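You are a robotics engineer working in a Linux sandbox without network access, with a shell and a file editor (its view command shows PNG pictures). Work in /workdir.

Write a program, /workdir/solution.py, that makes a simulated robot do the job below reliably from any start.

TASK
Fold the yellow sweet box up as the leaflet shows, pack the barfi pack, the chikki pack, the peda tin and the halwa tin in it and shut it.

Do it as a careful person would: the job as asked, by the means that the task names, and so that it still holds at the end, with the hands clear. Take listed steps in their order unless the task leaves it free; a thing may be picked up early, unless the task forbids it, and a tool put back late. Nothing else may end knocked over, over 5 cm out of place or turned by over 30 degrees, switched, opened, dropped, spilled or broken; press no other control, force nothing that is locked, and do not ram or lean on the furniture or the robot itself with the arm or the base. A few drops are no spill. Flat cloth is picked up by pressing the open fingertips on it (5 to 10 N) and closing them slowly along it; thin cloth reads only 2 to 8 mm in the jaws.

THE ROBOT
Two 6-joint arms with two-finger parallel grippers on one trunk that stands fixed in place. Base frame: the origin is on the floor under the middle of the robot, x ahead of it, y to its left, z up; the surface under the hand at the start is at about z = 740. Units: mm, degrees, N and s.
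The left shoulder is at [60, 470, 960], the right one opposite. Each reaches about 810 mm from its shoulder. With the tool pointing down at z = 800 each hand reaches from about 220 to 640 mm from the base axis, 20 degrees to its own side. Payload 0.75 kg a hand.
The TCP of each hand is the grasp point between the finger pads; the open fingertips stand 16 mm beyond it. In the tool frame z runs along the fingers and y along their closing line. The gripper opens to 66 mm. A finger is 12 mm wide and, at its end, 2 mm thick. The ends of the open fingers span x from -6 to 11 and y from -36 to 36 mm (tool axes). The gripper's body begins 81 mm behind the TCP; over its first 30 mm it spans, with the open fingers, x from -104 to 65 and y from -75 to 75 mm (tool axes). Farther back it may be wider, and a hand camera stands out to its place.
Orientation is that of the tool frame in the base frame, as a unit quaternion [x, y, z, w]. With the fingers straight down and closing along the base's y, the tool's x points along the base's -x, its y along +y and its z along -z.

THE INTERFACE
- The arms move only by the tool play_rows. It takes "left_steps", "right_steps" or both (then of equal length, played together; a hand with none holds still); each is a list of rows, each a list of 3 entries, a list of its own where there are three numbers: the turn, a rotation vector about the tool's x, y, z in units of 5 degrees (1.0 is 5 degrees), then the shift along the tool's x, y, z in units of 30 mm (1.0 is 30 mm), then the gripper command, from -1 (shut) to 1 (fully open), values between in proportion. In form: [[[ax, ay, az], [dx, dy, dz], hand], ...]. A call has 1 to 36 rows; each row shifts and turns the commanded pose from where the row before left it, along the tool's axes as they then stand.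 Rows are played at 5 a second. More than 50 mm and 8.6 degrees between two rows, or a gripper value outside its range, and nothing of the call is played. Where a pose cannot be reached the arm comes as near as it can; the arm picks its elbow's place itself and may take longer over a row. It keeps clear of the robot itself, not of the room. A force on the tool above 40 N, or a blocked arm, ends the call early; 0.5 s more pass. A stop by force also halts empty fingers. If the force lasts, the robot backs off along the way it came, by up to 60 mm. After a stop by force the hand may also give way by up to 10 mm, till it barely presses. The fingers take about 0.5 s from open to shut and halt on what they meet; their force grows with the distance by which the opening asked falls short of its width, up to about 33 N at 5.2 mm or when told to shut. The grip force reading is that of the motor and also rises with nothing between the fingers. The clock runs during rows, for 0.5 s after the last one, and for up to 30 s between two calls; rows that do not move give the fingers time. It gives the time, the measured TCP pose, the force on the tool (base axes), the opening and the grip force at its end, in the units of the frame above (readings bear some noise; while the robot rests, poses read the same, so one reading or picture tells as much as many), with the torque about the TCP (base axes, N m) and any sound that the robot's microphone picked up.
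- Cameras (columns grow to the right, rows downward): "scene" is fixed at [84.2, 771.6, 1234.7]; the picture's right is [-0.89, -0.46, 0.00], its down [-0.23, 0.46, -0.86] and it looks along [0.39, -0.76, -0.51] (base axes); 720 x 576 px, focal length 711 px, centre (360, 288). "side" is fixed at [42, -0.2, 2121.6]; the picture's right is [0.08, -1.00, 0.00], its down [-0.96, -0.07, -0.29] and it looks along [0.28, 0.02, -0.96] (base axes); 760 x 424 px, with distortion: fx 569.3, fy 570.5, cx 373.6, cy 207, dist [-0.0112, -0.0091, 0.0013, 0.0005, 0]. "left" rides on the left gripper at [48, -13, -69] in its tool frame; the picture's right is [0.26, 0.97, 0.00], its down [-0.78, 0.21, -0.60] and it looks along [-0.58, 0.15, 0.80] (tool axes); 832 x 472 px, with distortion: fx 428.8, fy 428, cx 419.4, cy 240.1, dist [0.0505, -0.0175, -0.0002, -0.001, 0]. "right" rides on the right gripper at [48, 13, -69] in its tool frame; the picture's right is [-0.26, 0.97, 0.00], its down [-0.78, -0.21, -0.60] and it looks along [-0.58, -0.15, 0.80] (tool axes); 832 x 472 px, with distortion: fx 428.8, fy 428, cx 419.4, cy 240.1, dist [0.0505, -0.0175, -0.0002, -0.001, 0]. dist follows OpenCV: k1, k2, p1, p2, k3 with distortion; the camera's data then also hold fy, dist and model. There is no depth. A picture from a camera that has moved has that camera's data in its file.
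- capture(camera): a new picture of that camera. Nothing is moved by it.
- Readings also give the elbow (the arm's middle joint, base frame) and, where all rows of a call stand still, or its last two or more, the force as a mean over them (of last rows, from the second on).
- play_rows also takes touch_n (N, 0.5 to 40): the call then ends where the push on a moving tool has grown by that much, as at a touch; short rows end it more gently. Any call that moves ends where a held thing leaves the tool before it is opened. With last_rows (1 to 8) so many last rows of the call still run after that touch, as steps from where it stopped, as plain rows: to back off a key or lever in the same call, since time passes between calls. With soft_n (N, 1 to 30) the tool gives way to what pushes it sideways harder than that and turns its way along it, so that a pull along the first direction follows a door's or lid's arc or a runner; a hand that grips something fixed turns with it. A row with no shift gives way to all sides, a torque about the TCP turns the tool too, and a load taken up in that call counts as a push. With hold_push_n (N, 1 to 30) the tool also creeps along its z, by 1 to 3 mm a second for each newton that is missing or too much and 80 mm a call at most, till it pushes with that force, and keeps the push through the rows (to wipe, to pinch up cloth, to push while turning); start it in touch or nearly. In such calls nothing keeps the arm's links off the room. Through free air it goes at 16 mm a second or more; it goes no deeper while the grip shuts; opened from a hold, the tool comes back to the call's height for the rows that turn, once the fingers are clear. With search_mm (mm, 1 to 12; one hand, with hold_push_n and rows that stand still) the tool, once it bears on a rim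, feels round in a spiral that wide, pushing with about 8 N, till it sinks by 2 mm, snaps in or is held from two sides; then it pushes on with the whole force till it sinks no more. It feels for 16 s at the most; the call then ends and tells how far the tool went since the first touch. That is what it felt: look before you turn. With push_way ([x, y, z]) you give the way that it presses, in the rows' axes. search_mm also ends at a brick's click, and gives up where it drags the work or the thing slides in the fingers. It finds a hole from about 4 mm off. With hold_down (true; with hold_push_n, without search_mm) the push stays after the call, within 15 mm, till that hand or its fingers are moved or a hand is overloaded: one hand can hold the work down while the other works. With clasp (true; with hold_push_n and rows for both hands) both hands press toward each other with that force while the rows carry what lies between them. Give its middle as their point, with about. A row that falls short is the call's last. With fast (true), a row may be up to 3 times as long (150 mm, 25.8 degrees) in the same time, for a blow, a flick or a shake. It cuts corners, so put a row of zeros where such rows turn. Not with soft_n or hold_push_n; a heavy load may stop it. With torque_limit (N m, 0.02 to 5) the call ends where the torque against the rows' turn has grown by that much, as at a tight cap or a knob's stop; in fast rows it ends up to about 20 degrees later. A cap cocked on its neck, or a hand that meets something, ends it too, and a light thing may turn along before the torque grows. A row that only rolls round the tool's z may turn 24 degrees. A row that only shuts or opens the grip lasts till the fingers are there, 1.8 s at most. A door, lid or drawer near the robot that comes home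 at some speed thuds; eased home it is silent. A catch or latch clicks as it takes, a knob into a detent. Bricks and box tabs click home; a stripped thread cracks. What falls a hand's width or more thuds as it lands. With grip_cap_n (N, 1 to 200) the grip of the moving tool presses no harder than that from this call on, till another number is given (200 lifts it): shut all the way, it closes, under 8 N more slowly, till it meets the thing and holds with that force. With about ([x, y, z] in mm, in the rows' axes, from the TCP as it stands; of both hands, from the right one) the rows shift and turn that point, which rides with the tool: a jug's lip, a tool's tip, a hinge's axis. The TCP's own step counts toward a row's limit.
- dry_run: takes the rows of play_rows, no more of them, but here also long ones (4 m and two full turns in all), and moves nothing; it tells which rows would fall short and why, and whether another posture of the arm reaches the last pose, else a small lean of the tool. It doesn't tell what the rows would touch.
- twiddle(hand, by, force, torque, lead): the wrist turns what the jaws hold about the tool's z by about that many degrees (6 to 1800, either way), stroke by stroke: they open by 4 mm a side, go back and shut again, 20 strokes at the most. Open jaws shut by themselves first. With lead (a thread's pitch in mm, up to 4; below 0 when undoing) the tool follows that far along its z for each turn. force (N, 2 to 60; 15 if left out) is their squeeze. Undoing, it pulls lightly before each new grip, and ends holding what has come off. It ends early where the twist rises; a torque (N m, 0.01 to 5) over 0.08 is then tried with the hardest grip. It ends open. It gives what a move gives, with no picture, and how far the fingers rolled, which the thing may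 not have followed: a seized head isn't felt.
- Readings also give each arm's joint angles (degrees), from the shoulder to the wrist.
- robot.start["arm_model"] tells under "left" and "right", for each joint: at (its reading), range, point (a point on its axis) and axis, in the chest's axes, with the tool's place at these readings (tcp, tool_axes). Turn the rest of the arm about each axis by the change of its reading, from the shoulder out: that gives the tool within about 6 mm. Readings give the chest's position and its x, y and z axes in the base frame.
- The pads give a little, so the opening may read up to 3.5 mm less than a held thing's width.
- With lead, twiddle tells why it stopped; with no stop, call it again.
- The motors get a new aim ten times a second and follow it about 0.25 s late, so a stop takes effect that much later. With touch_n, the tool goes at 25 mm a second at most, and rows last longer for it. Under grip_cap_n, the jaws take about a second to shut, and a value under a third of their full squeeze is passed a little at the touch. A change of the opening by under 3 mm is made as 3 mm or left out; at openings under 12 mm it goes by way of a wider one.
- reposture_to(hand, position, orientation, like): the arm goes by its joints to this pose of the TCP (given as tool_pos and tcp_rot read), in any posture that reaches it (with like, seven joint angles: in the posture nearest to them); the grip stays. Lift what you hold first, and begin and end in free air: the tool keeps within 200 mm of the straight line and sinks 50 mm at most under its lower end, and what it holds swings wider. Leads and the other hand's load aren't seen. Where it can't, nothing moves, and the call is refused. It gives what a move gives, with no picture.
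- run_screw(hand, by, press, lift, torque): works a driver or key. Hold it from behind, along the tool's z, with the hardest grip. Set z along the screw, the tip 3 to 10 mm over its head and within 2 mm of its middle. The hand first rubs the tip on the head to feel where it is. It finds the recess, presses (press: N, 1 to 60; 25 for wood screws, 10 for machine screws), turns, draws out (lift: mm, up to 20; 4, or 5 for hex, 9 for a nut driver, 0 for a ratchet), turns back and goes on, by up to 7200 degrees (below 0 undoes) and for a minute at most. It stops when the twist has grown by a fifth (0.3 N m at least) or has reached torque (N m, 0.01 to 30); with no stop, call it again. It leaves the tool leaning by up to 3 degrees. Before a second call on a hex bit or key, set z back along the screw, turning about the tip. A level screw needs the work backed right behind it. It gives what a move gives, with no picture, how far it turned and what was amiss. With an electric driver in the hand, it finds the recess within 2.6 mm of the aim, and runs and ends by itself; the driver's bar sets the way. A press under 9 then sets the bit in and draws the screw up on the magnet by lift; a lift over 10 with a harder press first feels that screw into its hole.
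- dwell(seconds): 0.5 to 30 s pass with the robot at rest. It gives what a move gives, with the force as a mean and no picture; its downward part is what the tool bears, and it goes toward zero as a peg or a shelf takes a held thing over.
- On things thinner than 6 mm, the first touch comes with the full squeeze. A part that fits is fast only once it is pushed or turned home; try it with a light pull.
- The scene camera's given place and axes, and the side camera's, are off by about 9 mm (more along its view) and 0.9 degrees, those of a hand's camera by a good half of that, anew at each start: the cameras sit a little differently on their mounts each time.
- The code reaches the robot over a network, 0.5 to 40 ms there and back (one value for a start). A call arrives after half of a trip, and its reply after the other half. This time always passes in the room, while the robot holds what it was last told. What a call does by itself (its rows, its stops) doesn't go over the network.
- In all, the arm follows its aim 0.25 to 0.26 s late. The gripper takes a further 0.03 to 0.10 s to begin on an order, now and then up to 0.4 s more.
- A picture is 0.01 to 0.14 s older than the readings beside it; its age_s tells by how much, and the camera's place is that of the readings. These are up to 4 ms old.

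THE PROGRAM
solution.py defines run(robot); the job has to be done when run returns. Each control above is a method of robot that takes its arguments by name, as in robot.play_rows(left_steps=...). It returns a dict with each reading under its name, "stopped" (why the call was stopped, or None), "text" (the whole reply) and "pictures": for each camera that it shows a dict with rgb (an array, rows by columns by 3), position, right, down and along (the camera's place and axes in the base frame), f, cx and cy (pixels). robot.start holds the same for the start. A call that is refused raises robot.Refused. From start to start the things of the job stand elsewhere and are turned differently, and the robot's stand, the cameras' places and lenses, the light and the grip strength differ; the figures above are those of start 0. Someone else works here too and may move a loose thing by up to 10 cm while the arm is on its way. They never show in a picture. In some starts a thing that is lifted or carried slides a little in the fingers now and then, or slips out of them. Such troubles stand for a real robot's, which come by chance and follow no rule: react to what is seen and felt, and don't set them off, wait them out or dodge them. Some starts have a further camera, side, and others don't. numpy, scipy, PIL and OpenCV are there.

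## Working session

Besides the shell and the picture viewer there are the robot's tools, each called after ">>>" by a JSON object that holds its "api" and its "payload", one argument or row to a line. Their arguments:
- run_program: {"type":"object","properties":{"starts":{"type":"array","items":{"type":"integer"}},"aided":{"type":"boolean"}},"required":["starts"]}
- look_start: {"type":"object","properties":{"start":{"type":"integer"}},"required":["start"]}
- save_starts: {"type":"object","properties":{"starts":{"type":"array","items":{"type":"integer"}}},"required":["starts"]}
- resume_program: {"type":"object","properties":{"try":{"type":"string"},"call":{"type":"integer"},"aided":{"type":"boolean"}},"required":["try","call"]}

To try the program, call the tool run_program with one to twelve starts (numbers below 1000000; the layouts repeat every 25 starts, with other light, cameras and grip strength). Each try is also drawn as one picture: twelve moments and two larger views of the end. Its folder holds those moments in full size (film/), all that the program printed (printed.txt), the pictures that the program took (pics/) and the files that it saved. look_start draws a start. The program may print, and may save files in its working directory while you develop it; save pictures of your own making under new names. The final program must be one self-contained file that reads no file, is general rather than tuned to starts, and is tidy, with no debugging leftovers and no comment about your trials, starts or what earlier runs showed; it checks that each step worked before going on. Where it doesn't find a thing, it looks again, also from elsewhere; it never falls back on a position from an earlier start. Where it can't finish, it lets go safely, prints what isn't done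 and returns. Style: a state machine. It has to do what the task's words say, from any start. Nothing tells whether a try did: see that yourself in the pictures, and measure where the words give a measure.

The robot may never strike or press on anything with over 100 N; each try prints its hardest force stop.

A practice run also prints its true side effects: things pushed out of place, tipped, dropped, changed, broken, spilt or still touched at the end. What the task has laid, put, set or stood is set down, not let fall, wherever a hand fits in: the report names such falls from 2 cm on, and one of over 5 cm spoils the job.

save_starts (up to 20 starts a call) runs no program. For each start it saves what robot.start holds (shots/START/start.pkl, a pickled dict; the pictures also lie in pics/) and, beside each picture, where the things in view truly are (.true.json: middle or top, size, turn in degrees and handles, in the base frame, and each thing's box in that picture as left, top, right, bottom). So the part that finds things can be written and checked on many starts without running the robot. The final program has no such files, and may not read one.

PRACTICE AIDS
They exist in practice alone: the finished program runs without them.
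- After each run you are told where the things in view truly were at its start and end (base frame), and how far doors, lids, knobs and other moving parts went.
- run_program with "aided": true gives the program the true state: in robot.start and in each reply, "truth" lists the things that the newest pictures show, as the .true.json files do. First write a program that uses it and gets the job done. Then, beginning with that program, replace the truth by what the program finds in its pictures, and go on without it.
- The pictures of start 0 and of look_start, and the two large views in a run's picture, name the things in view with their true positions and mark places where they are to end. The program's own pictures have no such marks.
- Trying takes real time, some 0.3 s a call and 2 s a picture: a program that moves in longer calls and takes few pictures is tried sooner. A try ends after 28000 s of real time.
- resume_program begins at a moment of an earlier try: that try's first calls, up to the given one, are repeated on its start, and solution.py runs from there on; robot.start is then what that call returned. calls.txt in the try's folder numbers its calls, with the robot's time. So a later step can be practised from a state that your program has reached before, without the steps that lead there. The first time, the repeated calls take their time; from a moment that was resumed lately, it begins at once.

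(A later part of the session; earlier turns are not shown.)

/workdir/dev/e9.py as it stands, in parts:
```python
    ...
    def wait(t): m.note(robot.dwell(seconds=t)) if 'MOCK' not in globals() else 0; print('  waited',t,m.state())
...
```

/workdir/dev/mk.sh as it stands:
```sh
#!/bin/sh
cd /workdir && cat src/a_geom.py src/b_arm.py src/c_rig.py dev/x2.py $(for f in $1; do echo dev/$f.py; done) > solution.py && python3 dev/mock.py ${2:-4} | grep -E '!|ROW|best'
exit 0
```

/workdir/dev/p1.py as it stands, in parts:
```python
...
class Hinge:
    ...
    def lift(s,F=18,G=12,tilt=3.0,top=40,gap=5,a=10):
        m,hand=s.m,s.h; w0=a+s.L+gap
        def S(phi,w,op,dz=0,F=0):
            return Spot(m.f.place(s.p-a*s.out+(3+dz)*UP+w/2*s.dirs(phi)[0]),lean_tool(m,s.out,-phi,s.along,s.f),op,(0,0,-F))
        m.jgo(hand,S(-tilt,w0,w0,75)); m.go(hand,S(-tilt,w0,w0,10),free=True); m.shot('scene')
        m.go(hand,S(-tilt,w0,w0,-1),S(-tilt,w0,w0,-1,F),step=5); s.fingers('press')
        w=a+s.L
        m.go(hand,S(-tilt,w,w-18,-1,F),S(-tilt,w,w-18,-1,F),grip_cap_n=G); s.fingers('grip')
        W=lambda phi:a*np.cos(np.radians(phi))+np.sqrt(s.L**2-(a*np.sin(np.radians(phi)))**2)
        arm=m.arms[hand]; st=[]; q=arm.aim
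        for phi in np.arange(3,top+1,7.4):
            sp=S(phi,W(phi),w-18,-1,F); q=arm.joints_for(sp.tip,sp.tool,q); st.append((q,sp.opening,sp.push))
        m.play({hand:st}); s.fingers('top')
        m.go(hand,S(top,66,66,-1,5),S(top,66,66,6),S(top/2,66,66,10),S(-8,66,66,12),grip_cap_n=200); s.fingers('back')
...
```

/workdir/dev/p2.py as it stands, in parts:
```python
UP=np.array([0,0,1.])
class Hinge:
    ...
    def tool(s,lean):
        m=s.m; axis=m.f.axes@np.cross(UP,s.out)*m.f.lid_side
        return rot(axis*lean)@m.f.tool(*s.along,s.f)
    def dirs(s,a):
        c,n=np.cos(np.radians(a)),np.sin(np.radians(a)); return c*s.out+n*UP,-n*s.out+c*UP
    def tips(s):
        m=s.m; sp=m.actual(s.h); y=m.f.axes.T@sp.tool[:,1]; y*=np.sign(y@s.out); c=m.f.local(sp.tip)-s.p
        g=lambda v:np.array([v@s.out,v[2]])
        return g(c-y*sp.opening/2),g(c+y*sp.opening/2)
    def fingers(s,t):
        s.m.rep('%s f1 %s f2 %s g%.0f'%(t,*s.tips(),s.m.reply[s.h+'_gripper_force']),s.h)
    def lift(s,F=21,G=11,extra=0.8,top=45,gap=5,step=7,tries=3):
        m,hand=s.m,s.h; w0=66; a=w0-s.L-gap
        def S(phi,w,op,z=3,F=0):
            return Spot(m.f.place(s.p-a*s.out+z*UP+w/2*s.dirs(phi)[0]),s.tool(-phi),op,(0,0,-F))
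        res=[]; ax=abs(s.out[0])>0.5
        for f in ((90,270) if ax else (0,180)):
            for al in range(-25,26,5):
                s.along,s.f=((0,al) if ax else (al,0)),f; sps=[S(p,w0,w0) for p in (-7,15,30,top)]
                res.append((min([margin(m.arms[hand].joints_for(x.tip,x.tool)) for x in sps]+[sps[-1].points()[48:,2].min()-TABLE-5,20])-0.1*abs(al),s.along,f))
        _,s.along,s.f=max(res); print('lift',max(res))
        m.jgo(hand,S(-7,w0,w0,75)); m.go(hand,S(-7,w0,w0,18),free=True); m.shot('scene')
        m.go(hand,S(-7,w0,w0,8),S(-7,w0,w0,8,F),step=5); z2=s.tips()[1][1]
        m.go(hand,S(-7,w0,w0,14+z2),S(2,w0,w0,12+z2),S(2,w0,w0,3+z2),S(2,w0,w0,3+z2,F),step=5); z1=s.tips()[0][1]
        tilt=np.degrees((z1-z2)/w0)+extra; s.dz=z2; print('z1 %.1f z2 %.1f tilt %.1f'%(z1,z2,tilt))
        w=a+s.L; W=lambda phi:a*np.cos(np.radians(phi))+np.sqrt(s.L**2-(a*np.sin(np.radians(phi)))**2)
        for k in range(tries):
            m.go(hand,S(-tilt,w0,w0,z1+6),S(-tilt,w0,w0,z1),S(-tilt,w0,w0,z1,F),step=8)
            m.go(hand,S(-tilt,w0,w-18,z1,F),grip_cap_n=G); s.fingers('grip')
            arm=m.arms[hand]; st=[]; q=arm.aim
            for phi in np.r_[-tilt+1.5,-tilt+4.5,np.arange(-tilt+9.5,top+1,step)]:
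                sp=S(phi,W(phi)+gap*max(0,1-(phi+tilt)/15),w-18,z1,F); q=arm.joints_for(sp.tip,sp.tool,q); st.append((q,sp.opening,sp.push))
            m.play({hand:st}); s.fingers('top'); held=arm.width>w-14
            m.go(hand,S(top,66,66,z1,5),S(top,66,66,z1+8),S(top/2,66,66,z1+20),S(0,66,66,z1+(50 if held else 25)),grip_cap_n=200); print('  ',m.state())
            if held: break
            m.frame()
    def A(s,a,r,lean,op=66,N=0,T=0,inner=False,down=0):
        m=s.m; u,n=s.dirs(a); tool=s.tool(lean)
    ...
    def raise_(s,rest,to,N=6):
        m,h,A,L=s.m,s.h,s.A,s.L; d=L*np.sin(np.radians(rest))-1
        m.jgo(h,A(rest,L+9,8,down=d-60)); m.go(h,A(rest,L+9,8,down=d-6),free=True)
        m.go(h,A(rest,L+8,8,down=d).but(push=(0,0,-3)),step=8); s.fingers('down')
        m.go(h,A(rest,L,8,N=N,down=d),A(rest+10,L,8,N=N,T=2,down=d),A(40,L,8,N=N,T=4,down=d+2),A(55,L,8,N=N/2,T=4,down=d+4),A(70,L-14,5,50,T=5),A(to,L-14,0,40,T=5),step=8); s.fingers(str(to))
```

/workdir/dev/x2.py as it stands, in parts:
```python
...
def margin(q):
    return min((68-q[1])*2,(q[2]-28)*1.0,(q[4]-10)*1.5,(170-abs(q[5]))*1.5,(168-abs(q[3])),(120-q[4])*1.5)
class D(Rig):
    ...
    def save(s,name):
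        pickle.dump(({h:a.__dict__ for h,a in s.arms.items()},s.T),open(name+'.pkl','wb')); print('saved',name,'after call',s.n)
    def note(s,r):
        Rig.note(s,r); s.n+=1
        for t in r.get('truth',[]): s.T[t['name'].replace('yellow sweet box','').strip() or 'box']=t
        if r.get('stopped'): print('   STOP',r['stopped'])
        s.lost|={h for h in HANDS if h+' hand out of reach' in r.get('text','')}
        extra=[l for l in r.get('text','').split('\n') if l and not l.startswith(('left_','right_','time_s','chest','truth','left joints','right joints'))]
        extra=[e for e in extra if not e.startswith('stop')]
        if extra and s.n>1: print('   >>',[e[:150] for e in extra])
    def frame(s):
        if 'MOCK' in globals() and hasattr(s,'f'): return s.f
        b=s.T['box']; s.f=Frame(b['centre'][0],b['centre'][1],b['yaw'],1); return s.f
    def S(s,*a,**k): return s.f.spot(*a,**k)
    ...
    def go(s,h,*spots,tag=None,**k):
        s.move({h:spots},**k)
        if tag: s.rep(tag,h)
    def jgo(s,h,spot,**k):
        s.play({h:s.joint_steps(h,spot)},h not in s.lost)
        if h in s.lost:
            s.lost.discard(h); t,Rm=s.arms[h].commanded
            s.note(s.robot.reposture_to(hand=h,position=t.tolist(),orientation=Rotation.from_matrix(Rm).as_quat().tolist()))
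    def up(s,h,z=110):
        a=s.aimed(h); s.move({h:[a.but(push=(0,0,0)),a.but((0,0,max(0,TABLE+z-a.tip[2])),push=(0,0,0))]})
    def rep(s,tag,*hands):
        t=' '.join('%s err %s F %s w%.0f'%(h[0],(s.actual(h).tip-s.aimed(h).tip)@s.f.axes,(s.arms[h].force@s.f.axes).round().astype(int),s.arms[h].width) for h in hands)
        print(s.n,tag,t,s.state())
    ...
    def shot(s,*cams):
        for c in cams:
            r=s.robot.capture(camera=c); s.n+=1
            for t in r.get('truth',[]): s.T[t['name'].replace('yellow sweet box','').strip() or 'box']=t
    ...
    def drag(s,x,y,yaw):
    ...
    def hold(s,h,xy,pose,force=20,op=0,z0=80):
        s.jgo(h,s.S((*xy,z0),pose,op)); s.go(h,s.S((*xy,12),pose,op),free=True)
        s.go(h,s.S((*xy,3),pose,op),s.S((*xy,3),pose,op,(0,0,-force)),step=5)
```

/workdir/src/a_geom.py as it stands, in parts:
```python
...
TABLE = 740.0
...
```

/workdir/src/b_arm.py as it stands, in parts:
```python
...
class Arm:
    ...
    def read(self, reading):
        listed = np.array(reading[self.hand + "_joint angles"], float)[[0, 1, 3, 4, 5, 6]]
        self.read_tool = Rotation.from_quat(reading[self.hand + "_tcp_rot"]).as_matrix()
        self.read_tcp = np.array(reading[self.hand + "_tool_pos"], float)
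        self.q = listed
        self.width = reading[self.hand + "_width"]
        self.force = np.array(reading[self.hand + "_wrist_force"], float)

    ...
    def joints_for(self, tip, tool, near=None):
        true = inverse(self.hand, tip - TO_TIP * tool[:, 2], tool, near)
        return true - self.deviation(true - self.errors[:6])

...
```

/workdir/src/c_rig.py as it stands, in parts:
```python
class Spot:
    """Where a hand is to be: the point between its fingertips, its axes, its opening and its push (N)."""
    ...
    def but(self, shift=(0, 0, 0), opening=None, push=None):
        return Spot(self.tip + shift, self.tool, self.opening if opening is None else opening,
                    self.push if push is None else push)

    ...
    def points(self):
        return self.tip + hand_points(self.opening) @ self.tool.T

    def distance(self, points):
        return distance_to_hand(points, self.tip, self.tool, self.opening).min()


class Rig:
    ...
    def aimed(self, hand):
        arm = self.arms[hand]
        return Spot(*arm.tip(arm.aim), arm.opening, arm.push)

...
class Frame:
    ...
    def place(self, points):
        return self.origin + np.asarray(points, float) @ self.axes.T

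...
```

>>> {"api": "run_program", "payload": {
  "starts": [4],
  "aided": true
}}

```text
start 4: the program ran to its end; ended at 329 s after 75 calls; force stops 0; side effects: sweet box is still touched; picture: runs/028_start4/film.png
truly, at the start (base frame, mm): yellow sweet box middle [381.0, -28.0, 741.0], turned 13.0 degrees; barfi pack middle [377.0, -422.0, 751.0], turned -134.0 degrees; yellow sweet box inside top [381.0, -26.0, 743.0], turned 13.0 degrees; chikki pack middle [495.0, -452.0, 750.0], turned -146.0 degrees; peda tin middle [536.0, 279.0, 751.0], turned -115.0 degrees; halwa tin middle [580.0, 379.0, 751.0], turned -88.0 degrees; yellow sweet box lid middle [338.0, 157.0, 741.0], turned to -0.0 degrees (shut 90.0, open 0.0); yellow sweet box back wall middle [359.0, 67.0, 741.0], turned to -0.0 degrees (shut 90.0, open 0.0); yellow sweet box left lid wing middle [243.0, 137.0, 741.0], turned to 0.0 degrees (shut 90.0, open 0.0); yellow sweet box left front ear middle [300.0, -147.0, 741.0], turned to -0.0 degrees (shut 90.0, open 0.0); yellow sweet box left back ear middle [255.0, 42.0, 741.0], turned to 0.0 degrees (shut 90.0, open 0.0); yellow sweet box lid flap middle [318.0, 242.0, 741.0], turned to 0.0 degrees (shut 90.0, open 0.0); yellow sweet box front wall middle [404.0, -122.0, 741.0], turned to -0.0 degrees (shut 90.0, open 0.0); yellow sweet box right lid wing middle [431.0, 182.0, 741.0], turned to 0.0 degrees (shut 90.0, open 0.0); yellow sweet box wall top middle [410.0, -150.0, 741.0], turned to -0.0 degrees (shut 90.0, open 0.0); yellow sweet box inner wall middle [417.0, -178.0, 741.0], turned to -0.0 degrees (shut 90.0, open 0.0)
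truly, at the end (base frame, mm): yellow sweet box middle [385.0, -84.0, 741.0], turned -6.0 degrees; barfi pack middle [377.0, -422.0, 751.0], turned -134.0 degrees; yellow sweet box inside top [385.0, -83.0, 743.0], turned -6.0 degrees; chikki pack middle [495.0, -452.0, 750.0], turned -146.0 degrees; peda tin middle [536.0, 279.0, 751.0], turned -115.0 degrees; halwa tin middle [580.0, 379.0, 751.0], turned -88.0 degrees; yellow sweet box back wall middle [394.0, 13.0, 742.0], turned to 0.3 degrees (shut 90.0, open 0.0); yellow sweet box right back ear middle [480.0, 4.0, 766.0], turned to -0.3 degrees (shut 90.0, open 0.0); yellow sweet box right side middle [470.0, -93.0, 767.0], turned to 79.6 degrees (shut 90.0, open 0.0); yellow sweet box left back ear middle [301.0, 21.0, 764.0], turned to 0.1 degrees (shut 90.0, open 0.0); yellow sweet box left side middle [291.0, -75.0, 764.0], turned to 60.6 degrees (shut 90.0, open 0.0); yellow sweet box right front ear middle [461.0, -190.0, 767.0], turned to -0.1 degrees (shut 90.0, open 0.0); yellow sweet box lid middle [403.0, 104.0, 742.0], turned to -0.3 degrees (shut 90.0, open 0.0); yellow sweet box front wall middle [375.0, -181.0, 742.0], turned to 0.0 degrees (shut 90.0, open 0.0); yellow sweet box right lid wing middle [499.0, 98.0, 742.0], turned to 0.3 degrees (shut 90.0, open 0.0); yellow sweet box left lid wing middle [308.0, 117.0, 742.0], turned to 0.9 degrees (shut 90.0, open 0.0)
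truly, parts that move: yellow sweet box lid turns from 90 (shut) to 0 (open) degrees: -0 at the start, -0.3 to 0.1 on the way, -0.3 at the end; yellow sweet box back wall turns from 90 (shut) to 0 (open) degrees: -0 at the start, -0.1 to 0.3 on the way, 0.3 at the end; yellow sweet box left lid wing turns from 90 (shut) to 0 (open) degrees: 0 at the start, 0 to 1.1 on the way, 0.9 at the end; yellow sweet box left front ear turns from 90 (shut) to 0 (open) degrees: -0 at the start, -0 to 0.2 on the way, 0.2 at the end; yellow sweet box left back ear turns from 90 (shut) to 0 (open) degrees: 0 at the start, 0 to 0.1 on the way, 0.1 at the end; yellow sweet box lid flap turns from 90 (shut) to 0 (open) degrees: 0 at the start, 0 to 0.8 on the way, 0.8 at the end; yellow sweet box front wall turns from 90 (shut) to 0 (open) degrees: -0 at the start, -0 to 0.6 on the way, 0 at the end; yellow sweet box right lid wing turns from 90 (shut) to 0 (open) degrees: 0 at the start, 0 to 0.4 on the way, 0.3 at the end
-1.1 -1.1  1.3] F [ -5 -10  14] w66 box [-1  0  1] y-6 t0 
36 80 f1 [-32.5  31.5] f2 [ 8.4 31. ] g2 r err [-0.1  2.5  0.9] F [-7 -5  0] w41 box [0 0 1] y-6 t0 ls=79
37 at 100 f1 [-40.4  34.3] f2 [ 0.2 30.8] g2 r err [-4.9  2.2 -1. ] F [-9 -6  1] w41 box [0 0 1] y-6 t0 ls=90
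38    rest f1 [-37.1  77.8] f2 [28.6 71.7] g0 r err [-1.   0.3  0.9] F [ 0  1 -6] w66 box [0 0 1] y-6 t0 ls=43
40 at 100 f1 [-43.6  35.5] f2 [-2.8 31.7] g2 r err [-1.9  2.   0.1] F [-8 -5  3] w41 box [0 1 1] y-6 t0 ls=96
  waited 5 box [0 1 1] y-6 t0 ls=99
42    rest f1 [-37.   77.1] f2 [28.7 71.1] g0 r err [-1.1  0.5  0.3] F [ 0  0 -5] w66 box [0 1 1] y-6 t0 ls=56
44 at 100 f1 [-46.  36.] f2 [-5.5 32.2] g1 r err [0.7 0.8 0.5] F [-7 -6  2] w41 box [0 1 1] y-6 t0 ls=101
  waited 10 box [0 1 1] y-6 t0 ls=103
46    rest f1 [-37.9  76.3] f2 [27.8 70.4] g0 r err [-0.2 -0.7 -0.5] F [ 0  0 -6] w66 box [0 1 1] y-6 t0 ls=60
48 at 100 f1 [-44.3  35.1] f2 [-4.2 31.5] g2 r err [-0.8  0.  -0.3] F [-7 -6  2] w40 box [0 1 1] y-5 t0 ls=99
  waited 30 box [0 1 1] y-5 t0 ls=103
50    rest f1 [-37.   76.5] f2 [28.7 70.5] g0 r err [-1.1 -1.2 -0.3] F [ 1  1 -5] w66 box [0 1 1] y-5 t0 ls=60
  waited 15 box [0 1 1] y-5 t0 
53 at 100 f1 [-46.   35.5] f2 [-5.2 31.5] g1 r err [ 0.6  0.7 -0. ] F [-6 -6  4] w41 box [0 2 1] y-5 t0 ls=100
  waited 30 box [0 2 1] y-5 t0 ls=104
55    rest f1 [-37.5  75.9] f2 [28. 70.] g0 r err [-0.5 -0.9 -0.9] F [ 1  0 -5] w66 box [0 2 1] y-5 t0 ls=61
  waited 15 box [0 2 1] y-5 t0 
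61 down f1 [-11.3   8.2] f2 [53.6 -0.9] g0 r err [-0.8 -0.8 -1.3] F [2 1 9] w66 box [0 2 1] y-5 t0 
62 80 f1 [-37.3  33. ] f2 [ 3.  32.4] g2 r err [-5.1  1.2 -1.2] F [12  8 -4] w40 box [0 2 1] y-5 t0 rs=88
63 at 125 f1 [-63.2  30.6] f2 [-23.1  26.7] g1 r err [-2.7 -1.6 -2.8] F [10  7 -2] w40 box [0 2 1] y-5 t0 rs=134
64    rest f1 [-39.3  77.6] f2 [26.4 71.5] g0 r err [-1.2 -0.3 -2.9] F [ 1  0 -6] w66 box [0 2 1] y-5 t0 rs=67
66 at 125 f1 [-62.4  31.4] f2 [-21.8  27.4] g1 r err [-1.6 -2.  -2. ] F [ 8  7 -2] w41 box [-1  2  1] y-5 t0 rs=132
  waited 10 box [-1  2  1] y-6 t0 
68    rest f1 [-38.2  79.8] f2 [27.6 73.9] g0 r err [-0.  -0.4 -0.6] F [ 0  1 -4] w66 box [-1  2  1] y-6 t0 rs=79
70 at 125 f1 [-62.2  30.3] f2 [-21.8  26.3] g2 r err [-1.5 -2.4 -3.1] F [10  6 -3] w41 box [-1  2  1] y-6 t0 rs=134
  waited 30 box [-1  2  1] y-6 t0 
72    rest f1 [-40.3  77.2] f2 [25.4 70.9] g0 r err [-2.2 -0.7 -3.3] F [ 1  1 -6] w66 box [-1  2  1] y-6 t0 rs=80
  waited 15 box [-1  2  1] y-6 t0 
saved side1 after call 75
```

```bash
cd /workdir; cut -c1-170 $(ls -d runs/* | tail -1)/printed.txt | head -22
```

```text
lift (np.float64(15.50683739331707), (0, -5), 270)
z1 -0.3 z2 -3.8 tilt 3.9
13 grip f1 [ 1.  -0.8] f2 [54.2 -3.4] g9 r err [4.7 0.5 0.4] F [ 0  0 25] w53 box [ 3 -1  2] y3 t0 
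14 top f1 [-6.9  1.1] f2 [24.9 27. ] g0 r err [-3.  -4.2 -4.6] F [ 7  5 11] w41 box [-5 -3  2] y-1 t0 rs=5
   box [-7 -3  2] y-1 t0 
17 grip f1 [ 0.2 -0.4] f2 [53.4 -2.9] g9 r err [3.9 0.  0.8] F [ 4  3 25] w53 box [3 0 2] y-1 t0 
18 top f1 [-6.7  2.4] f2 [30.2 32.3] g9 r err [-0.3 -5.5 -1.3] F [ 7  5 13] w48 box [-5 -1  1] y-6 t0 rs=46
   box [-7 -1  2] y-6 t0 rs=18
lift (20.0, (0, 0), 270)
z1 -0.4 z2 -7.4 tilt 6.9
26 grip f1 [-10.4  -0.3] f2 [49.8 -8. ] g9 r err [ 3.1 -0.4  0.2] F [ 2  3 26] w61 box [ 0 -1  1] y-6 t0 
27 top f1 [-9.9  0.7] f2 [28.6 37.1] g9 r err [ 1.2 -3.3 -1. ] F [-8 -8 31] w53 box [0 0 1] y-6 t0 ls=60
   box [2 1 2] y-6 t0 ls=27
saved lifted after call 29
35 down f1 [-14.    8.8] f2 [51.4 -0.4] g1 r err [-1.1 -1.1  1.3] F [ -5 -10  14] w66 box [-1  0  1] y-6 t0 
36 80 f1 [-32.5  31.5] f2 [ 8.4 31. ] g2 r err [-0.1  2.5  0.9] F [-7 -5  0] w41 box [0 0 1] y-6 t0 ls=79
37 at 100 f1 [-40.4  34.3] f2 [ 0.2 30.8] g2 r err [-4.9  2.2 -1. ] F [-9 -6  1] w41 box [0 0 1] y-6 t0 ls=90
38    rest f1 [-37.1  77.8] f2 [28.6 71.7] g0 r err [-1.   0.3  0.9] F [ 0  1 -6] w66 box [0 0 1] y-6 t0 ls=43
40 at 100 f1 [-43.6  35.5] f2 [-2.8 31.7] g2 r err [-1.9  2.   0.1] F [-8 -5  3] w41 box [0 1 1] y-6 t0 ls=96
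  waited 5 box [0 1 1] y-6 t0 ls=99
42    rest f1 [-37.   77.1] f2 [28.7 71.1] g0 r err [-1.1  0.5  0.3] F [ 0  0 -5] w66 box [0 1 1] y-6 t0 ls=56
44 at 100 f1 [-46.  36.] f2 [-5.5 32.2] g1 r err [0.7 0.8 0.5] F [-7 -6  2] w41 box [0 1 1] y-6 t0 ls=101
```

```bash
cd /workdir; python3 - <<'EOF'
s=open('dev/p2.py').read()
old=s[s.index("        m.jgo(hand,S(-7,w0,w0,75))"):s.index("            m.go(hand,S(-tilt,w0,w-18,z1,F),grip_cap_n=G)")]
new='''        w=a+s.L; W=lambda phi:a*np.cos(np.radians(phi))+np.sqrt(s.L**2-(a*np.sin(np.radians(phi)))**2)
        def E(tilt,gap,z,F=0,op=66):
            return Spot(m.f.place(s.p+(s.L+gap)*s.out+z*UP-33*s.dirs(-tilt)[0]),s.tool(tilt),op,(0,0,-F))
        m.jgo(hand,E(6,7,70)); tilt=2.6+extra
        for k in range(tries):
            m.go(hand,E(6,7,10),free=True); m.shot('scene')
            m.go(hand,E(6,7,0),E(6,7,0,10),step=5); z2=s.tips()[1][1]; s.dz=z2=max(z2,-4); z1=z2+3
            m.go(hand,E(6,7,z2,5),E(6,-5,z2,5),step=4); s.fingers('slid'); edge=s.tips()[1][0]-s.L
            s.p=s.p+edge*s.out
            m.go(hand,E(tilt,0,z2,5),E(tilt,0,z2,F),step=4)
            m.go(hand,E(tilt,0,z2,F,w-18),grip_cap_n=G); s.fingers('grip')
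'''
s=s.replace(old+"            m.go(hand,S(-tilt,w0,w-18,z1,F),grip_cap_n=G); s.fingers('grip')\n",new)
s=s.replace("top=45,gap=5,","top=45,gap=0,").replace("W(phi)+gap*max(0,1-(phi+tilt)/15)","W(phi)").replace("held=arm.width>w-14","held=arm.width>w-15.5")
s=s.replace("            if held: break\n            m.frame()\n","            s.p=s.p-edge*s.out; m.frame()\n            if held: break\n")
s=s.replace("S(top,66,66,z1,5),S(top,66,66,z1+8),S(top/2,66,66,z1+20),S(0,66,66,z1+(50 if held else 25))","S(top,66,66,z1,5),S(top,66,66,z1+8).but(m.f.axes@s.out*6),S(top/2,66,66,z1+25).but(m.f.axes@s.out*6),S(0,66,66,z1+50)")
s+='''    def fold(s,rest,to,wait=8):
        m,h,A=s.m,s.h,s.A
        s.raise_(rest,80); r=s.L-14
        m.go(h,*[A(a,r,5 if a<130 else 15,40 if a<150 else 20,T=4) for a in list(range(100,to,20))+[to]],step=8); m.wait(wait); s.fingers('at %d'%to)
        m.go(h,*[A(a,r+2,5,40) for a in range(to-25,95,-25)],A(80,r+4,5,66),A(62,r+8,5,66),A(62,r+8,5,66).but((0,0,45)),step=12); s.fingers('rest')
def ear(m,h,sx,sy,pose,z=26):
    def P(x,u,op,z=z): return m.S((sx*(x+op/2),sy*u,z),pose,op)
    m.jgo(h,P(106,110,0,90)); m.go(h,P(106,110,0),free=True); m.shot('scene')
    m.go(h,P(80,112,24),P(58,102,48),P(44,82,62),step=8); m.rep('ear 90',h)
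    m.go(h,P(42,60,64),P(46,38,58),step=8); m.rep('ear 135',h)
    m.go(h,P(66,36,32),P(77,36,12),step=8); m.wait(2); m.rep('pinched',h)
    m.go(h,P(52,42,56),P(44,50,64),P(44,50,64,90),step=10); m.rep('rest',h)
'''
open('dev/p2.py','w').write(s)
s=open('dev/x2.py').read()
s+='''    def wait(s,t):
        if 'MOCK' not in globals(): s.note(s.robot.dwell(seconds=t))
        else: s.n+=1
    def now(s,n,d=15): return s.T.get(n,{'now':d})['now'] if 'MOCK' not in globals() else d
'''
open('dev/x2.py','w').write(s)
EOF
cat > dev/e11.py <<'EOF'
def run(robot):
    m=D(robot)
    m.drag(388,-85,-2)
    m.jgo(L,m.S((0,250,150),(0,0,180)))
    far=Hinge(m,R,(81.6,-45,0),(1,0,0),51,(0,0),270); far.lift()
    near=Hinge(m,R,(-81.6,-45,0),(-1,0,0),51,(0,0),270); near.lift()
    m.hold(L,(0,45),(0,30,270),18)
    for H,name in ((near,'left side'),(far,'right side')):
        H.along=(0,-15); H.p[1]=-25; H.fold(m.now(name),135)
    m.save('sides')
    for sx in (1,-1): ear(m,R,sx,-1,(0,-15,270))
    m.jgo(R,m.S((0,-120,120),(0,-15,270))); m.up(L); m.jgo(L,m.S((0,130,120),(0,15,90))); m.frame()
    m.hold(R,(0,-45),(0,-30,90),18)
    for sx in (1,-1): ear(m,L,sx,1,(0,20,90))
    m.jgo(L,m.S((0,130,120),(0,15,90))); m.up(R); m.shot('scene'); m.save('ears')
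EOF
dev/mk.sh "p2 e11"
```

```text
  !call 100 hands 42 table 41 margin -10 x 308
  !call 101 hands 44 table 41 margin -16 x 308
  !call 103 hands 46 table 41 margin -14 x 308
```

```bash
cd /workdir; cat >> dev/x2.py <<'EOF'
    def pick(s,h,fn,cands):
        o=s.aimed(R if h==L else L).points(); res=[]
        for k,c in enumerate(cands):
            sc=12
            for sp in fn(c):
                X=sp.points(); sc=min(sc,margin(s.arms[h].joints_for(sp.tip,sp.tool)),X[48:,2].min()-TABLE-8,X[:,0].min()-172,sp.distance(o)-5)
            res.append((sc-0.1*k,k))
        sc,k=max(res); print('  pick',cands[k],'%.0f'%sc); return cands[k]
EOF
python3 - <<'EOF'
s=open('/workdir/dev/p2.py').read()
s=s.replace("def ear(m,h,sx,sy,pose,z=26):\n    def P(x,u,op,z=z): return m.S((sx*(x+op/2),sy*u,z),pose,op)\n","""def ear(m,h,sx,sy,z=26):
    def P(x,u,op,z=z,p=None): return m.S((sx*(x+op/2),sy*u,z),p or pose,op)
    pose=m.pick(h,lambda p:[P(106,110,0,p=p),P(42,60,64,p=p),P(77,36,12,p=p)],[(lx,sy*ly,f) for ly in (10,16,22,28,34) for lx in (0,-sx*8) for f in (90,270)])
""")
open('/workdir/dev/p2.py','w').write(s)
s=open('/workdir/dev/e11.py').read()
s=s.replace(",(0,-15,270))\n    m.jgo(R",")\n    m.jgo(R").replace("sx,1,(0,20,90))","sx,1)")
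open('/workdir/dev/e11.py','w').write(s)
EOF
sed -i "s/grep -E '!|ROW|best'/grep -E '!|ROW|best|pick'/" dev/mk.sh; dev/mk.sh "p2 e11"
```

```text
  pick (0, -10, 90) 12
  pick (0, -10, 90) 12
  pick (-8, 28, 90) 11
  pick (0, 10, 90) 12
```

>>> {"api": "run_program", "payload": {
  "starts": [4],
  "aided": true
}}

```text
start 4: the program ran to its end; ended at 287 s after 114 calls; force stops 2, the hardest at 40 N; side effects: sweet box left back ear is still touched; picture: runs/029_start4/film.png
truly, at the start (base frame, mm): yellow sweet box middle [381.0, -28.0, 741.0], turned 13.0 degrees; barfi pack middle [377.0, -422.0, 751.0], turned -134.0 degrees; yellow sweet box inside top [381.0, -26.0, 743.0], turned 13.0 degrees; chikki pack middle [495.0, -452.0, 750.0], turned -146.0 degrees; peda tin middle [536.0, 279.0, 751.0], turned -115.0 degrees; halwa tin middle [580.0, 379.0, 751.0], turned -88.0 degrees; yellow sweet box lid middle [338.0, 157.0, 741.0], turned to -0.0 degrees (shut 90.0, open 0.0); yellow sweet box back wall middle [359.0, 67.0, 741.0], turned to -0.0 degrees (shut 90.0, open 0.0); yellow sweet box left lid wing middle [243.0, 137.0, 741.0], turned to 0.0 degrees (shut 90.0, open 0.0); yellow sweet box left front ear middle [300.0, -147.0, 741.0], turned to -0.0 degrees (shut 90.0, open 0.0); yellow sweet box left back ear middle [255.0, 42.0, 741.0], turned to 0.0 degrees (shut 90.0, open 0.0); yellow sweet box lid flap middle [318.0, 242.0, 741.0], turned to 0.0 degrees (shut 90.0, open 0.0); yellow sweet box front wall middle [404.0, -122.0, 741.0], turned to -0.0 degrees (shut 90.0, open 0.0); yellow sweet box right lid wing middle [431.0, 182.0, 741.0], turned to 0.0 degrees (shut 90.0, open 0.0); yellow sweet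 box wall top middle [410.0, -150.0, 741.0], turned to -0.0 degrees (shut 90.0, open 0.0); yellow sweet box inner wall middle [417.0, -178.0, 741.0], turned to -0.0 degrees (shut 90.0, open 0.0)
truly, at the end (base frame, mm): yellow sweet box middle [420.0, -99.0, 756.0], turned -4.0 degrees; barfi pack middle [377.0, -422.0, 751.0], turned -134.0 degrees; yellow sweet box inside top [420.0, -97.0, 758.0], turned -4.0 degrees; chikki pack middle [495.0, -452.0, 750.0], turned -146.0 degrees; peda tin middle [536.0, 279.0, 751.0], turned -115.0 degrees; halwa tin middle [580.0, 379.0, 751.0], turned -88.0 degrees; yellow sweet box left back ear middle [358.0, 2.0, 794.0], turned to -0.2 degrees (shut 90.0, open 0.0); yellow sweet box left lid wing middle [339.0, 100.0, 775.0], turned to 0.9 degrees (shut 90.0, open 0.0); yellow sweet box back wall middle [427.0, -2.0, 759.0], turned to -0.5 degrees (shut 90.0, open 0.0); yellow sweet box left side middle [351.0, -94.0, 792.0], turned to 108.3 degrees (shut 90.0, open 0.0); yellow sweet box lid middle [433.0, 90.0, 760.0], turned to -0.3 degrees (shut 90.0, open 0.0); yellow sweet box right back ear middle [488.0, -38.0, 779.0], turned to 95.4 degrees (shut 90.0, open 0.0); yellow sweet box right side middle [509.0, -105.0, 767.0], turned to 77.8 degrees (shut 90.0, open 0.0); yellow sweet box left front ear middle [344.0, -192.0, 790.0], turned to 0.2 degrees (shut 90.0, open 0.0); yellow sweet box front wall middle [413.0, -196.0, 755.0], turned to 1.4 degrees (shut 90.0, open 0.0); yellow sweet box right front ear middle [503.0, -203.0, 765.0], turned to -1.1 degrees (shut 90.0, open 0.0)
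truly, parts that move: yellow sweet box lid turns from 90 (shut) to 0 (open) degrees: -0 at the start, -0.3 to 0.3 on the way, -0.3 at the end; yellow sweet box back wall turns from 90 (shut) to 0 (open) degrees: -0 at the start, -7.7 to 2 on the way, -0.5 at the end; yellow sweet box left lid wing turns from 90 (shut) to 0 (open) degrees: 0 at the start, 0 to 1.1 on the way, 0.9 at the end; yellow sweet box left front ear turns from 90 (shut) to 0 (open) degrees: -0 at the start, -2.1 to 19.8 on the way, 0.2 at the end; yellow sweet box left back ear turns from 90 (shut) to 0 (open) degrees: 0 at the start, -1.3 to 17 on the way, -0.2 at the end; yellow sweet box lid flap turns from 90 (shut) to 0 (open) degrees: 0 at the start, 0 to 0 on the way, 0 at the end; yellow sweet box front wall turns from 90 (shut) to 0 (open) degrees: -0 at the start, -7.4 to 2.1 on the way, 1.4 at the end; yellow sweet box right lid wing turns from 90 (shut) to 0 (open) degrees: 0 at the start, 0 to 0.4 on the way, 0.3 at the end
 err [-5.6  2.2  0.7] F [ 0  6 -2] w41 box [1 1 1] y-7 t0 ls=129
66 rest f1 [-42.4  86.3] f2 [23.4 80.2] g0 r err [-0.9 -1.8 -1.2] F [ 0  0 -5] w66 box [1 1 1] y-7 t0 ls=76
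69 down f1 [-20.    9.8] f2 [45.3  0.4] g0 r err [-1.2 -1.2 -3.7] F [2 1 2] w66 box [1 1 1] y-7 t0 
70 80 f1 [-36.2  30.5] f2 [ 4.1 29.5] g1 r err [-3.9  0.1 -5.1] F [11  8 -7] w40 box [-1  0  1] y-8 t0 rs=85
72 at 135 f1 [-61.4  35.4] f2 [-22.9  25.3] g1 r err [ 2.2 -2.  -0.9] F [-1 -3  4] w40 box [-1  0  1] y-8 t0 rs=134
73 rest f1 [-44.2  86.9] f2 [21.4 80.9] g0 r err [-1.  -0.4 -1.8] F [ 1  1 -6] w66 box [-1  0  1] y-8 t0 rs=79
saved sides after call 73
  pick (0, -10, 90) 12
77 ear 90 r err [ 19.7 -18.9   3.1] F [ -1 -10   4] w61 box [-1  1  3] y-8 t1 fw=-5 wt=2 iw=2 rfe=13 rs=115
78 ear 135 r err [ 7.6 -4.   3.4] F [-4 -6  3] w57 box [-2  1  1] y-8 t0 rs=135
80 pinched r err [ 2.4 -0.2  1.6] F [-5 -6  3] w12 box [-2  1  1] y-8 t0 rs=104
81 rest r err [ 1.6 -1.7 -0.5] F [ 1  1 -5] w64 box [-2  1  1] y-8 t0 rs=80
  pick (0, -10, 90) 12
85 ear 90 r err [-6.6 -9.7 -5. ] F [-10 -17   6] w61 box [12 11  4] y-5 t2 bw=2 lfe=20 fw=-7 wt=5 ls=113
86 ear 135 r err [-3.4 -0.6 -0.2] F [-6 -8  2] w57 box [19 17  1] y-2 t0 lfe=3
88 pinched r err [0.5 0.1 0.7] F [ 3  6 -5] w12 box [19 17  1] y-2 t0 lfe=4 ls=84
89 rest r err [ 0.1 -1.7  0.7] F [ 0  0 -5] w64 box [19 16  1] y-2 t0 ls=76
  pick (-8, 28, 90) 11
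99 ear 90 l err [15.7 15.9  3.7] F [-7  8  2] w62 box [ 0 -1  1] y-2 t0 rbe=47 rs=93
100 ear 135 l err [ 0.1 -0.3  1.6] F [-10   9   2] w59 box [ 0 -1  1] y-2 t0 rbe=128 rs=76
102 pinched l err [ 1.6 -1.6  2.9] F [-9  9  3] w12 box [ 0 -1  1] y-2 t0 rbe=170 rs=83
103 rest l err [ 0.6 -0.6 -1.2] F [ 4 -3 -5] w64 box [ 0 -1  1] y-2 t0 rbe=96 rs=78
  pick (0, 10, 90) 12
107 ear 90 l err [ 9.1 16.8 -2.1] F [-10  20   8] w61 box [ 14 -12   5] y-8 t2 bw=-8 lfe=3 lbe=17 ls=118
   STOP stopped in row 3 (right hand): the force on the tool passed its limit at 40 N (the readings are from after the stop); the commanded pose is now the measured one
108 ear 135 l err [0. 0. 0.] F [ 7 -9  1] w64 box [ 20 -16   4] y-9 t2 fw=2
110 pinched l err [ 6.4 12.6  0.1] F [ 0  5 -4] w12 box [  6 -50   5] y5 t2 bw=-6 lfe=-2 lbe=14 ls=116
111 rest l err [ -6.4  13.2 -34.8] F [ 10 -15 -20] w64 box [ 17 -45  17] y-3 t9 bw=-2 ls=108
   STOP stopped in row 3 (left hand): the force on the tool passed its limit at 40 N (the readings are from after the stop); the commanded pose is now the measured one
saved ears after call 114
```

```bash
cd /workdir; cut -c1-150 $(ls -d runs/* | tail -1)/printed.txt | head -26
```

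```text
lift (np.float64(18.312675215557604), (0, -5), 270)
11 slid f1 [-13.    4.5] f2 [52.7 -2.1] g1 r err [ 6.7 -2.8  0.7] F [13  7  1] w66 box [0 0 2] y2 t0 
13 grip f1 [-5.9 -0.3] f2 [50.7 -2.9] g9 r err [ 4.3 -2.5 -0.6] F [ 1  0 26] w57 box [2 0 1] y2 t0 
14 top f1 [-11.2   1.8] f2 [25.9 32.9] g0 r err [-0.8 -4.3 -2.8] F [ 7  4 11] w48 box [-2 -1  2] y-1 t0 rs=7
   box [-3 -1  1] y-1 t0 
19 slid f1 [-15.1   4.4] f2 [50.6 -2.2] g1 r err [ 4.6 -3.7  0.8] F [12  7  0] w66 box [0 0 1] y-1 t0 
21 grip f1 [-7.  -0.8] f2 [50.7 -3.6] g10 r err [ 3.8 -4.4 -1. ] F [ 4  2 25] w58 box [0 0 2] y-1 t0 
22 top f1 [-8.6  1.8] f2 [28.7 33.1] g4 r err [ 1.9 -7.2 -2.6] F [ 8  5 12] w49 box [-5  1  2] y-5 t0 rs=50
   box [-7  1  1] y-5 t0 rs=22
27 slid f1 [-13.9   4.3] f2 [51.7 -2.3] g1 r err [ 5.7 -2.6  0.2] F [12  8  0] w66 box [0 0 1] y-5 t0 
29 grip f1 [-4.9 -0.9] f2 [49.  -3.6] g9 r err [ 4.  -3.7 -1.6] F [-1 -2 24] w54 box [ 4 -1  2] y-4 t0 
30 top f1 [-10.5   1.9] f2 [25.8 32.2] g0 r err [-0.5 -4.2 -3.5] F [ 2  1 24] w47 box [ 1 -2  1] y-7 t0 rs=73
   box [ 1 -2  1] y-7 t0 rs=34
lift (20.0, (0, 0), 270)
36 slid f1 [-13.9  -0.2] f2 [51.5 -6.6] g0 r err [-5.6 -1.  -2.9] F [-5 -6  5] w66 box [6 6 1] y-6 t0 
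38 grip f1 [-13.8  -0.7] f2 [50.9 -4.7] g10 r err [-0.5 -0.7 -0.7] F [-1  2 29] w65 box [5 6 2] y-6 t0 
39 top f1 [-13.8   0.2] f2 [21.  28.8] g0 r err [ 4.5 -2.8 -4.7] F [-3 -3 23] w45 box [5 6 2] y-6 t0 
   box [5 6 2] y-6 t0 
44 slid f1 [-8.4  3.5] f2 [57.3 -2.8] g0 r err [-11.3  -1.3   0. ] F [-10 -13  18] w66 box [0 0 2] y-6 t0 
46 grip f1 [-0.5 -0.1] f2 [51.7 -2.8] g9 r err [-7.5 -1.9 -0.3] F [-4 -3 32] w52 box [-7  0  2] y-6 t0 
47 top f1 [-1.4 -0.1] f2 [36.4 32.5] g9 r err [-9.4 -3.4 -3.9] F [-11 -11  30] w50 box [-6  0  1] y-6 t0 ls=46
   box [1 4 2] y-7 t0 ls=19
52 slid f1 [-7.8 -0.3] f2 [57.9 -6.5] g1 r err [-11.9  -3.3  -2.9] F [-10 -14  13] w66 box [1 2 2] y-7 t0 
54 grip f1 [-11.9  -0.2] f2 [51.6 -4.2] g9 r err [-1.8 -2.7 -0.2] F [ 0  2 32] w64 box [1 2 2] y-7 t0 
55 top f1 [-11.2   0.7] f2 [26.8 32.3] g8 r err [ 0.3 -4.7 -2.6] F [-7 -9 29] w49 box [1 2 1] y-7 t0 ls=57
   box [1 4 1] y-7 t0 ls=25
```

```bash
cd /workdir; python3 - <<'EOF'
s=open('dev/p2.py').read()
old=s[s.index("        def E(tilt,gap,z"):s.index("            arm=m.arms[hand]; st=[]")]
new='''        tilt=2.6+extra; z1=3
        m.jgo(hand,S(-tilt,w0,w0,70))
        for k in range(tries):
            m.go(hand,S(-tilt,w0,w0,14),free=True); m.shot('scene')
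            m.go(hand,S(-tilt,w0,w0,z1),S(-tilt,w0,w0,z1,F),step=5); z1=s.tips()[0][1]+0.5; s.dz=z1-3
            m.go(hand,S(-tilt,w0,w-18,z1,F),grip_cap_n=G); s.fingers('grip')
'''
s=s.replace(old,new).replace("top=45,gap=0,","top=45,gap=4,").replace("S(phi,W(phi),w-18","S(phi,W(phi)+gap*max(0,1-(phi+tilt)/15),w-18").replace("extra=0.8","extra=0.4")
s=s.replace("held=arm.width>w-15.5","held=m.reply[hand+'_gripper_force']>2.5 or 'MOCK' in globals()").replace("s.p=s.p-edge*s.out; m.frame()","m.frame()")
s=s.replace("def ear(m,h,sx,sy,z=26):\n","""def ear(m,h,sx,sy,z=26):
    o=R if h==L else L
    H=lambda p,z=3:m.S((sx*60,-sy*45,z),p)
    m.up(o,75); m.frame(); m.jgo(h,m.S((sx*60,sy*130,100),(0,sy*15,90)))
    hp=m.pick(o,lambda p:[H(p),H(p,75)],[(0,-sy*ly,f) for ly in (22,28,34,40) for f in ((270,90) if sy<0 else (90,270))])
    m.hold(o,(sx*60,-sy*45),hp,16)
""")
open('dev/p2.py','w').write(s)
EOF
cat > dev/e11.py <<'EOF'
def run(robot):
    m=D(robot)
    m.drag(388,-80,-2)
    m.jgo(L,m.S((0,250,150),(0,0,180)))
    far=Hinge(m,R,(81.6,-45,0),(1,0,0),51,(0,0),270); far.lift(G=7.9)
    near=Hinge(m,R,(-81.6,-45,0),(-1,0,0),51,(0,0),270); near.lift()
    m.hold(L,(0,45),(0,30,270),18)
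    for H,name in ((near,'left side'),(far,'right side')):
        H.along=(0,-15); H.p[1]=-25; H.fold(m.now(name),135)
    m.save('sides')
    for sx in (1,-1): ear(m,R,sx,-1)
    m.up(L); m.jgo(R,m.S((0,-120,120),(0,-15,270)))
    for sx in (-1,1): ear(m,L,sx,1)
    m.jgo(L,m.S((0,130,120),(0,15,90))); m.up(R); m.shot('scene'); m.save('ears')
EOF
dev/mk.sh "p2 e11"
```

```text
  pick (0, 28, 270) 12
  pick (0, -10, 270) 12
  pick (0, 22, 270) 12
  pick (0, -10, 270) 12
  !call 64 hands -13 table 60 margin 41 x 234
  !call 65 hands -5 table 155 margin 48 x 248
  pick (0, -22, 90) 12
  pick (0, 10, 90) 12
  pick (0, -22, 90) 12
  pick (-8, 28, 90) 11
```

>>> {"api": "run_program", "payload": {
  "starts": [4],
  "aided": true
}}

```text
start 4: the program ran to its end; ended at 249 s after 101 calls; force stops 1, the hardest at 40 N; side effects: none; picture: runs/030_start4/film.png
truly, at the start (base frame, mm): yellow sweet box middle [381.0, -28.0, 741.0], turned 13.0 degrees; barfi pack middle [377.0, -422.0, 751.0], turned -134.0 degrees; yellow sweet box inside top [381.0, -26.0, 743.0], turned 13.0 degrees; chikki pack middle [495.0, -452.0, 750.0], turned -146.0 degrees; peda tin middle [536.0, 279.0, 751.0], turned -115.0 degrees; halwa tin middle [580.0, 379.0, 751.0], turned -88.0 degrees; yellow sweet box lid middle [338.0, 157.0, 741.0], turned to -0.0 degrees (shut 90.0, open 0.0); yellow sweet box back wall middle [359.0, 67.0, 741.0], turned to -0.0 degrees (shut 90.0, open 0.0); yellow sweet box left lid wing middle [243.0, 137.0, 741.0], turned to 0.0 degrees (shut 90.0, open 0.0); yellow sweet box left front ear middle [300.0, -147.0, 741.0], turned to -0.0 degrees (shut 90.0, open 0.0); yellow sweet box left back ear middle [255.0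, 42.0, 741.0], turned to 0.0 degrees (shut 90.0, open 0.0); yellow sweet box lid flap middle [318.0, 242.0, 741.0], turned to 0.0 degrees (shut 90.0, open 0.0); yellow sweet box front wall middle [404.0, -122.0, 741.0], turned to -0.0 degrees (shut 90.0, open 0.0); yellow sweet box right lid wing middle [431.0, 182.0, 741.0], turned to 0.0 degrees (shut 90.0, open 0.0); yellow sweet box wall top middle [410.0, -150.0, 741.0], turned to -0.0 degrees (shut 90.0, open 0.0); yellow sweet box inner wall middle [417.0, -178.0, 741.0], turned to -0.0 degrees (shut 90.0, open 0.0)
truly, at the end (base frame, mm): yellow sweet box middle [389.0, -82.0, 741.0], turned -1.0 degrees; barfi pack middle [377.0, -422.0, 751.0], turned -134.0 degrees; yellow sweet box inside top [389.0, -80.0, 743.0], turned -1.0 degrees; chikki pack middle [495.0, -452.0, 750.0], turned -146.0 degrees; peda tin middle [536.0, 279.0, 751.0], turned -115.0 degrees; halwa tin middle [580.0, 379.0, 751.0], turned -88.0 degrees; yellow sweet box right front ear middle [494.0, -182.0, 746.0], turned to -0.0 degrees (shut 90.0, open 0.0); yellow sweet box right side middle [496.0, -84.0, 746.0], turned to 10.9 degrees (shut 90.0, open 0.0); yellow sweet box back wall middle [391.0, 15.0, 742.0], turned to 0.0 degrees (shut 90.0, open 0.0); yellow sweet box front wall middle [387.0, -179.0, 742.0], turned to 0.1 degrees (shut 90.0, open 0.0); yellow sweet box lid middle [393.0, 107.0, 742.0], turned to -0.0 degrees (shut 90.0, open 0.0); yellow sweet box wall top middle [387.0, -208.0, 742.0], turned to 0.1 degrees (shut 90.0, open 0.0); yellow sweet box left back ear middle [286.0, 17.0, 751.0], turned to 0.1 degrees (shut 90.0, open 0.0); yellow sweet box inner wall middle [386.0, -237.0, 742.0], turned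 to 0.2 degrees (shut 90.0, open 0.0); yellow sweet box right back ear middle [497.0, 13.0, 746.0], turned to 0.1 degrees (shut 90.0, open 0.0); yellow sweet box left lid wing middle [296.0, 112.0, 742.0], turned to 1.0 degrees (shut 90.0, open 0.0)
truly, parts that move: yellow sweet box lid turns from 90 (shut) to 0 (open) degrees: -0 at the start, -0.1 to 0.1 on the way, -0 at the end; yellow sweet box back wall turns from 90 (shut) to 0 (open) degrees: -0 at the start, -0.1 to 0.2 on the way, 0 at the end; yellow sweet box left lid wing turns from 90 (shut) to 0 (open) degrees: 0 at the start, 0 to 1.1 on the way, 1 at the end; yellow sweet box left front ear turns from 90 (shut) to 0 (open) degrees: -0 at the start, -0 to 1 on the way, 0.9 at the end; yellow sweet box left back ear turns from 90 (shut) to 0 (open) degrees: 0 at the start, 0 to 0.2 on the way, 0.1 at the end; yellow sweet box lid flap turns from 90 (shut) to 0 (open) degrees: 0 at the start, 0 to 0.7 on the way, 0.7 at the end; yellow sweet box front wall turns from 90 (shut) to 0 (open) degrees: -0 at the start, -0.2 to 0.5 on the way, 0.1 at the end; yellow sweet box right lid wing turns from 90 (shut) to 0 (open) degrees: 0 at the start, 0 to 0.5 on the way, 0.4 at the end
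t the robot's body; short by 11.0 mm and 0.0 degrees)"]
32 down f1 [-4.7 51.7] f2 [60.6 42.6] g0 r err [ -7.8 -13.1  40.6] F [-3 -4  3] w66 box [ 39 -14   1] y-1 t0 
  !call 33 hands 34 table 41 margin 10 x 161
33 80 f1 [-33.5  82. ] f2 [ 7.1 81.1] g0 r err [  1.1 -10.   46.7] F [-4 -6  0] w41 box [ 39 -14   1] y-1 t0 
35 at 135 f1 [-58.7  81.6] f2 [-19.5  71. ] g0 r err [ -5.3 -11.2  45.3] F [ 3  4 -2] w41 box [ 39 -13   1] y-1 t0 
36 rest f1 [-34.7 132.8] f2 [ 31.1 126.9] g0 r err [ -8.6 -10.1  44.4] F [ 1  0 -5] w66 box [ 39 -13   1] y-1 t0 
40 down f1 [-11.5  10.8] f2 [53.3  1.4] g0 r err [ 1.4 -4.7 -1.7] F [-5 -6 12] w66 box [ 39 -13   1] y-1 t0 
41 80 f1 [-46.9  26.8] f2 [-6.6 25.5] g0 r err [-14.6   2.4  -9.6] F [ 8  7 -4] w40 box [ 38 -13   1] y-1 t0 rs=11
43 at 135 f1 [-72.6  27. ] f2 [-34.   15.6] g0 r err [ -8.9  -2.7 -10.7] F [-4 -3  2] w40 box [ 38 -13   1] y-1 t0 
44 rest f1 [-45.7  80.5] f2 [20.  74.1] g0 r err [-2.5 -4.1 -9.2] F [ 1  1 -5] w66 box [ 38 -13   1] y-1 t0 
saved sides after call 44
  pick (0, 28, 270) 12
  pick (0, -10, 270) 12
53 ear 90 r err [-2.5  1.5 -1.9] F [-7 -6  2] w61 box [-1  0  1] y-1 t0 
54 ear 135 r err [-2.2 -1.1 -2.4] F [-8 -5  2] w58 box [-1  0  1] y-1 t0 
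56 pinched r err [-1.5 -0.5 -2.1] F [-6 -5  2] w12 box [-1  0  1] y-1 t0 
57 rest r err [-2.  -0.9 -5.1] F [ 2  1 -6] w64 box [-1  0  1] y-1 t0 
  pick (0, 22, 270) 12
  pick (0, -10, 270) 12
66 ear 90 r err [-3.3 -1.2 -1.6] F [-5 -5  2] w62 box [ 1 -2  1] y-1 t0 
67 ear 135 r err [-2.5  0.  -1.6] F [-4 -5  2] w59 box [ 1 -2  1] y-1 t0 
69 pinched r err [-2.2 -0.3 -1.5] F [ 3  6 -4] w12 box [ 1 -2  1] y-1 t0 
70 rest r err [-0.4 -1.1 -0.8] F [ 2  1 -5] w64 box [ 1 -2  1] y-1 t0 
  !call 71 hands -13 table 60 margin 41 x 236
  !call 72 hands -5 table 155 margin 47 x 250
  pick (0, -22, 90) 12
  pick (0, 10, 90) 12
81 ear 90 l err [ 0.8  0.9 -0.1] F [-5  8  2] w62 box [ 0 -1  1] y-1 t0 
82 ear 135 l err [ 0.4  2.2 -0.1] F [-6 11  2] w60 box [ 0 -1  1] y-1 t0 
84 pinched l err [ 0.3  3.2 -1.7] F [  6 -11  -4] w12 box [ 0 -1  1] y-1 t0 
85 rest l err [-0.1  2.  -0.7] F [ 1 -2 -5] w64 box [ 0 -1  1] y-1 t0 
  pick (0, -22, 90) 12
  pick (-8, 28, 90) 11
94 ear 90 l err [-0.7 -0.5 -0. ] F [-8  6  3] w62 box [-1 -1  1] y-1 t0 
95 ear 135 l err [-1.4 -0.7  0.2] F [-9 10  1] w59 box [-1 -1  1] y-1 t0 
97 pinched l err [-1.   0.4  0.4] F [-9  9  3] w12 box [-1 -1  1] y-1 t0 
98 rest l err [-0.2  1.1  0.1] F [ 2 -3 -5] w64 box [-1 -1  1] y-1 t0 
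saved ears after call 101
```

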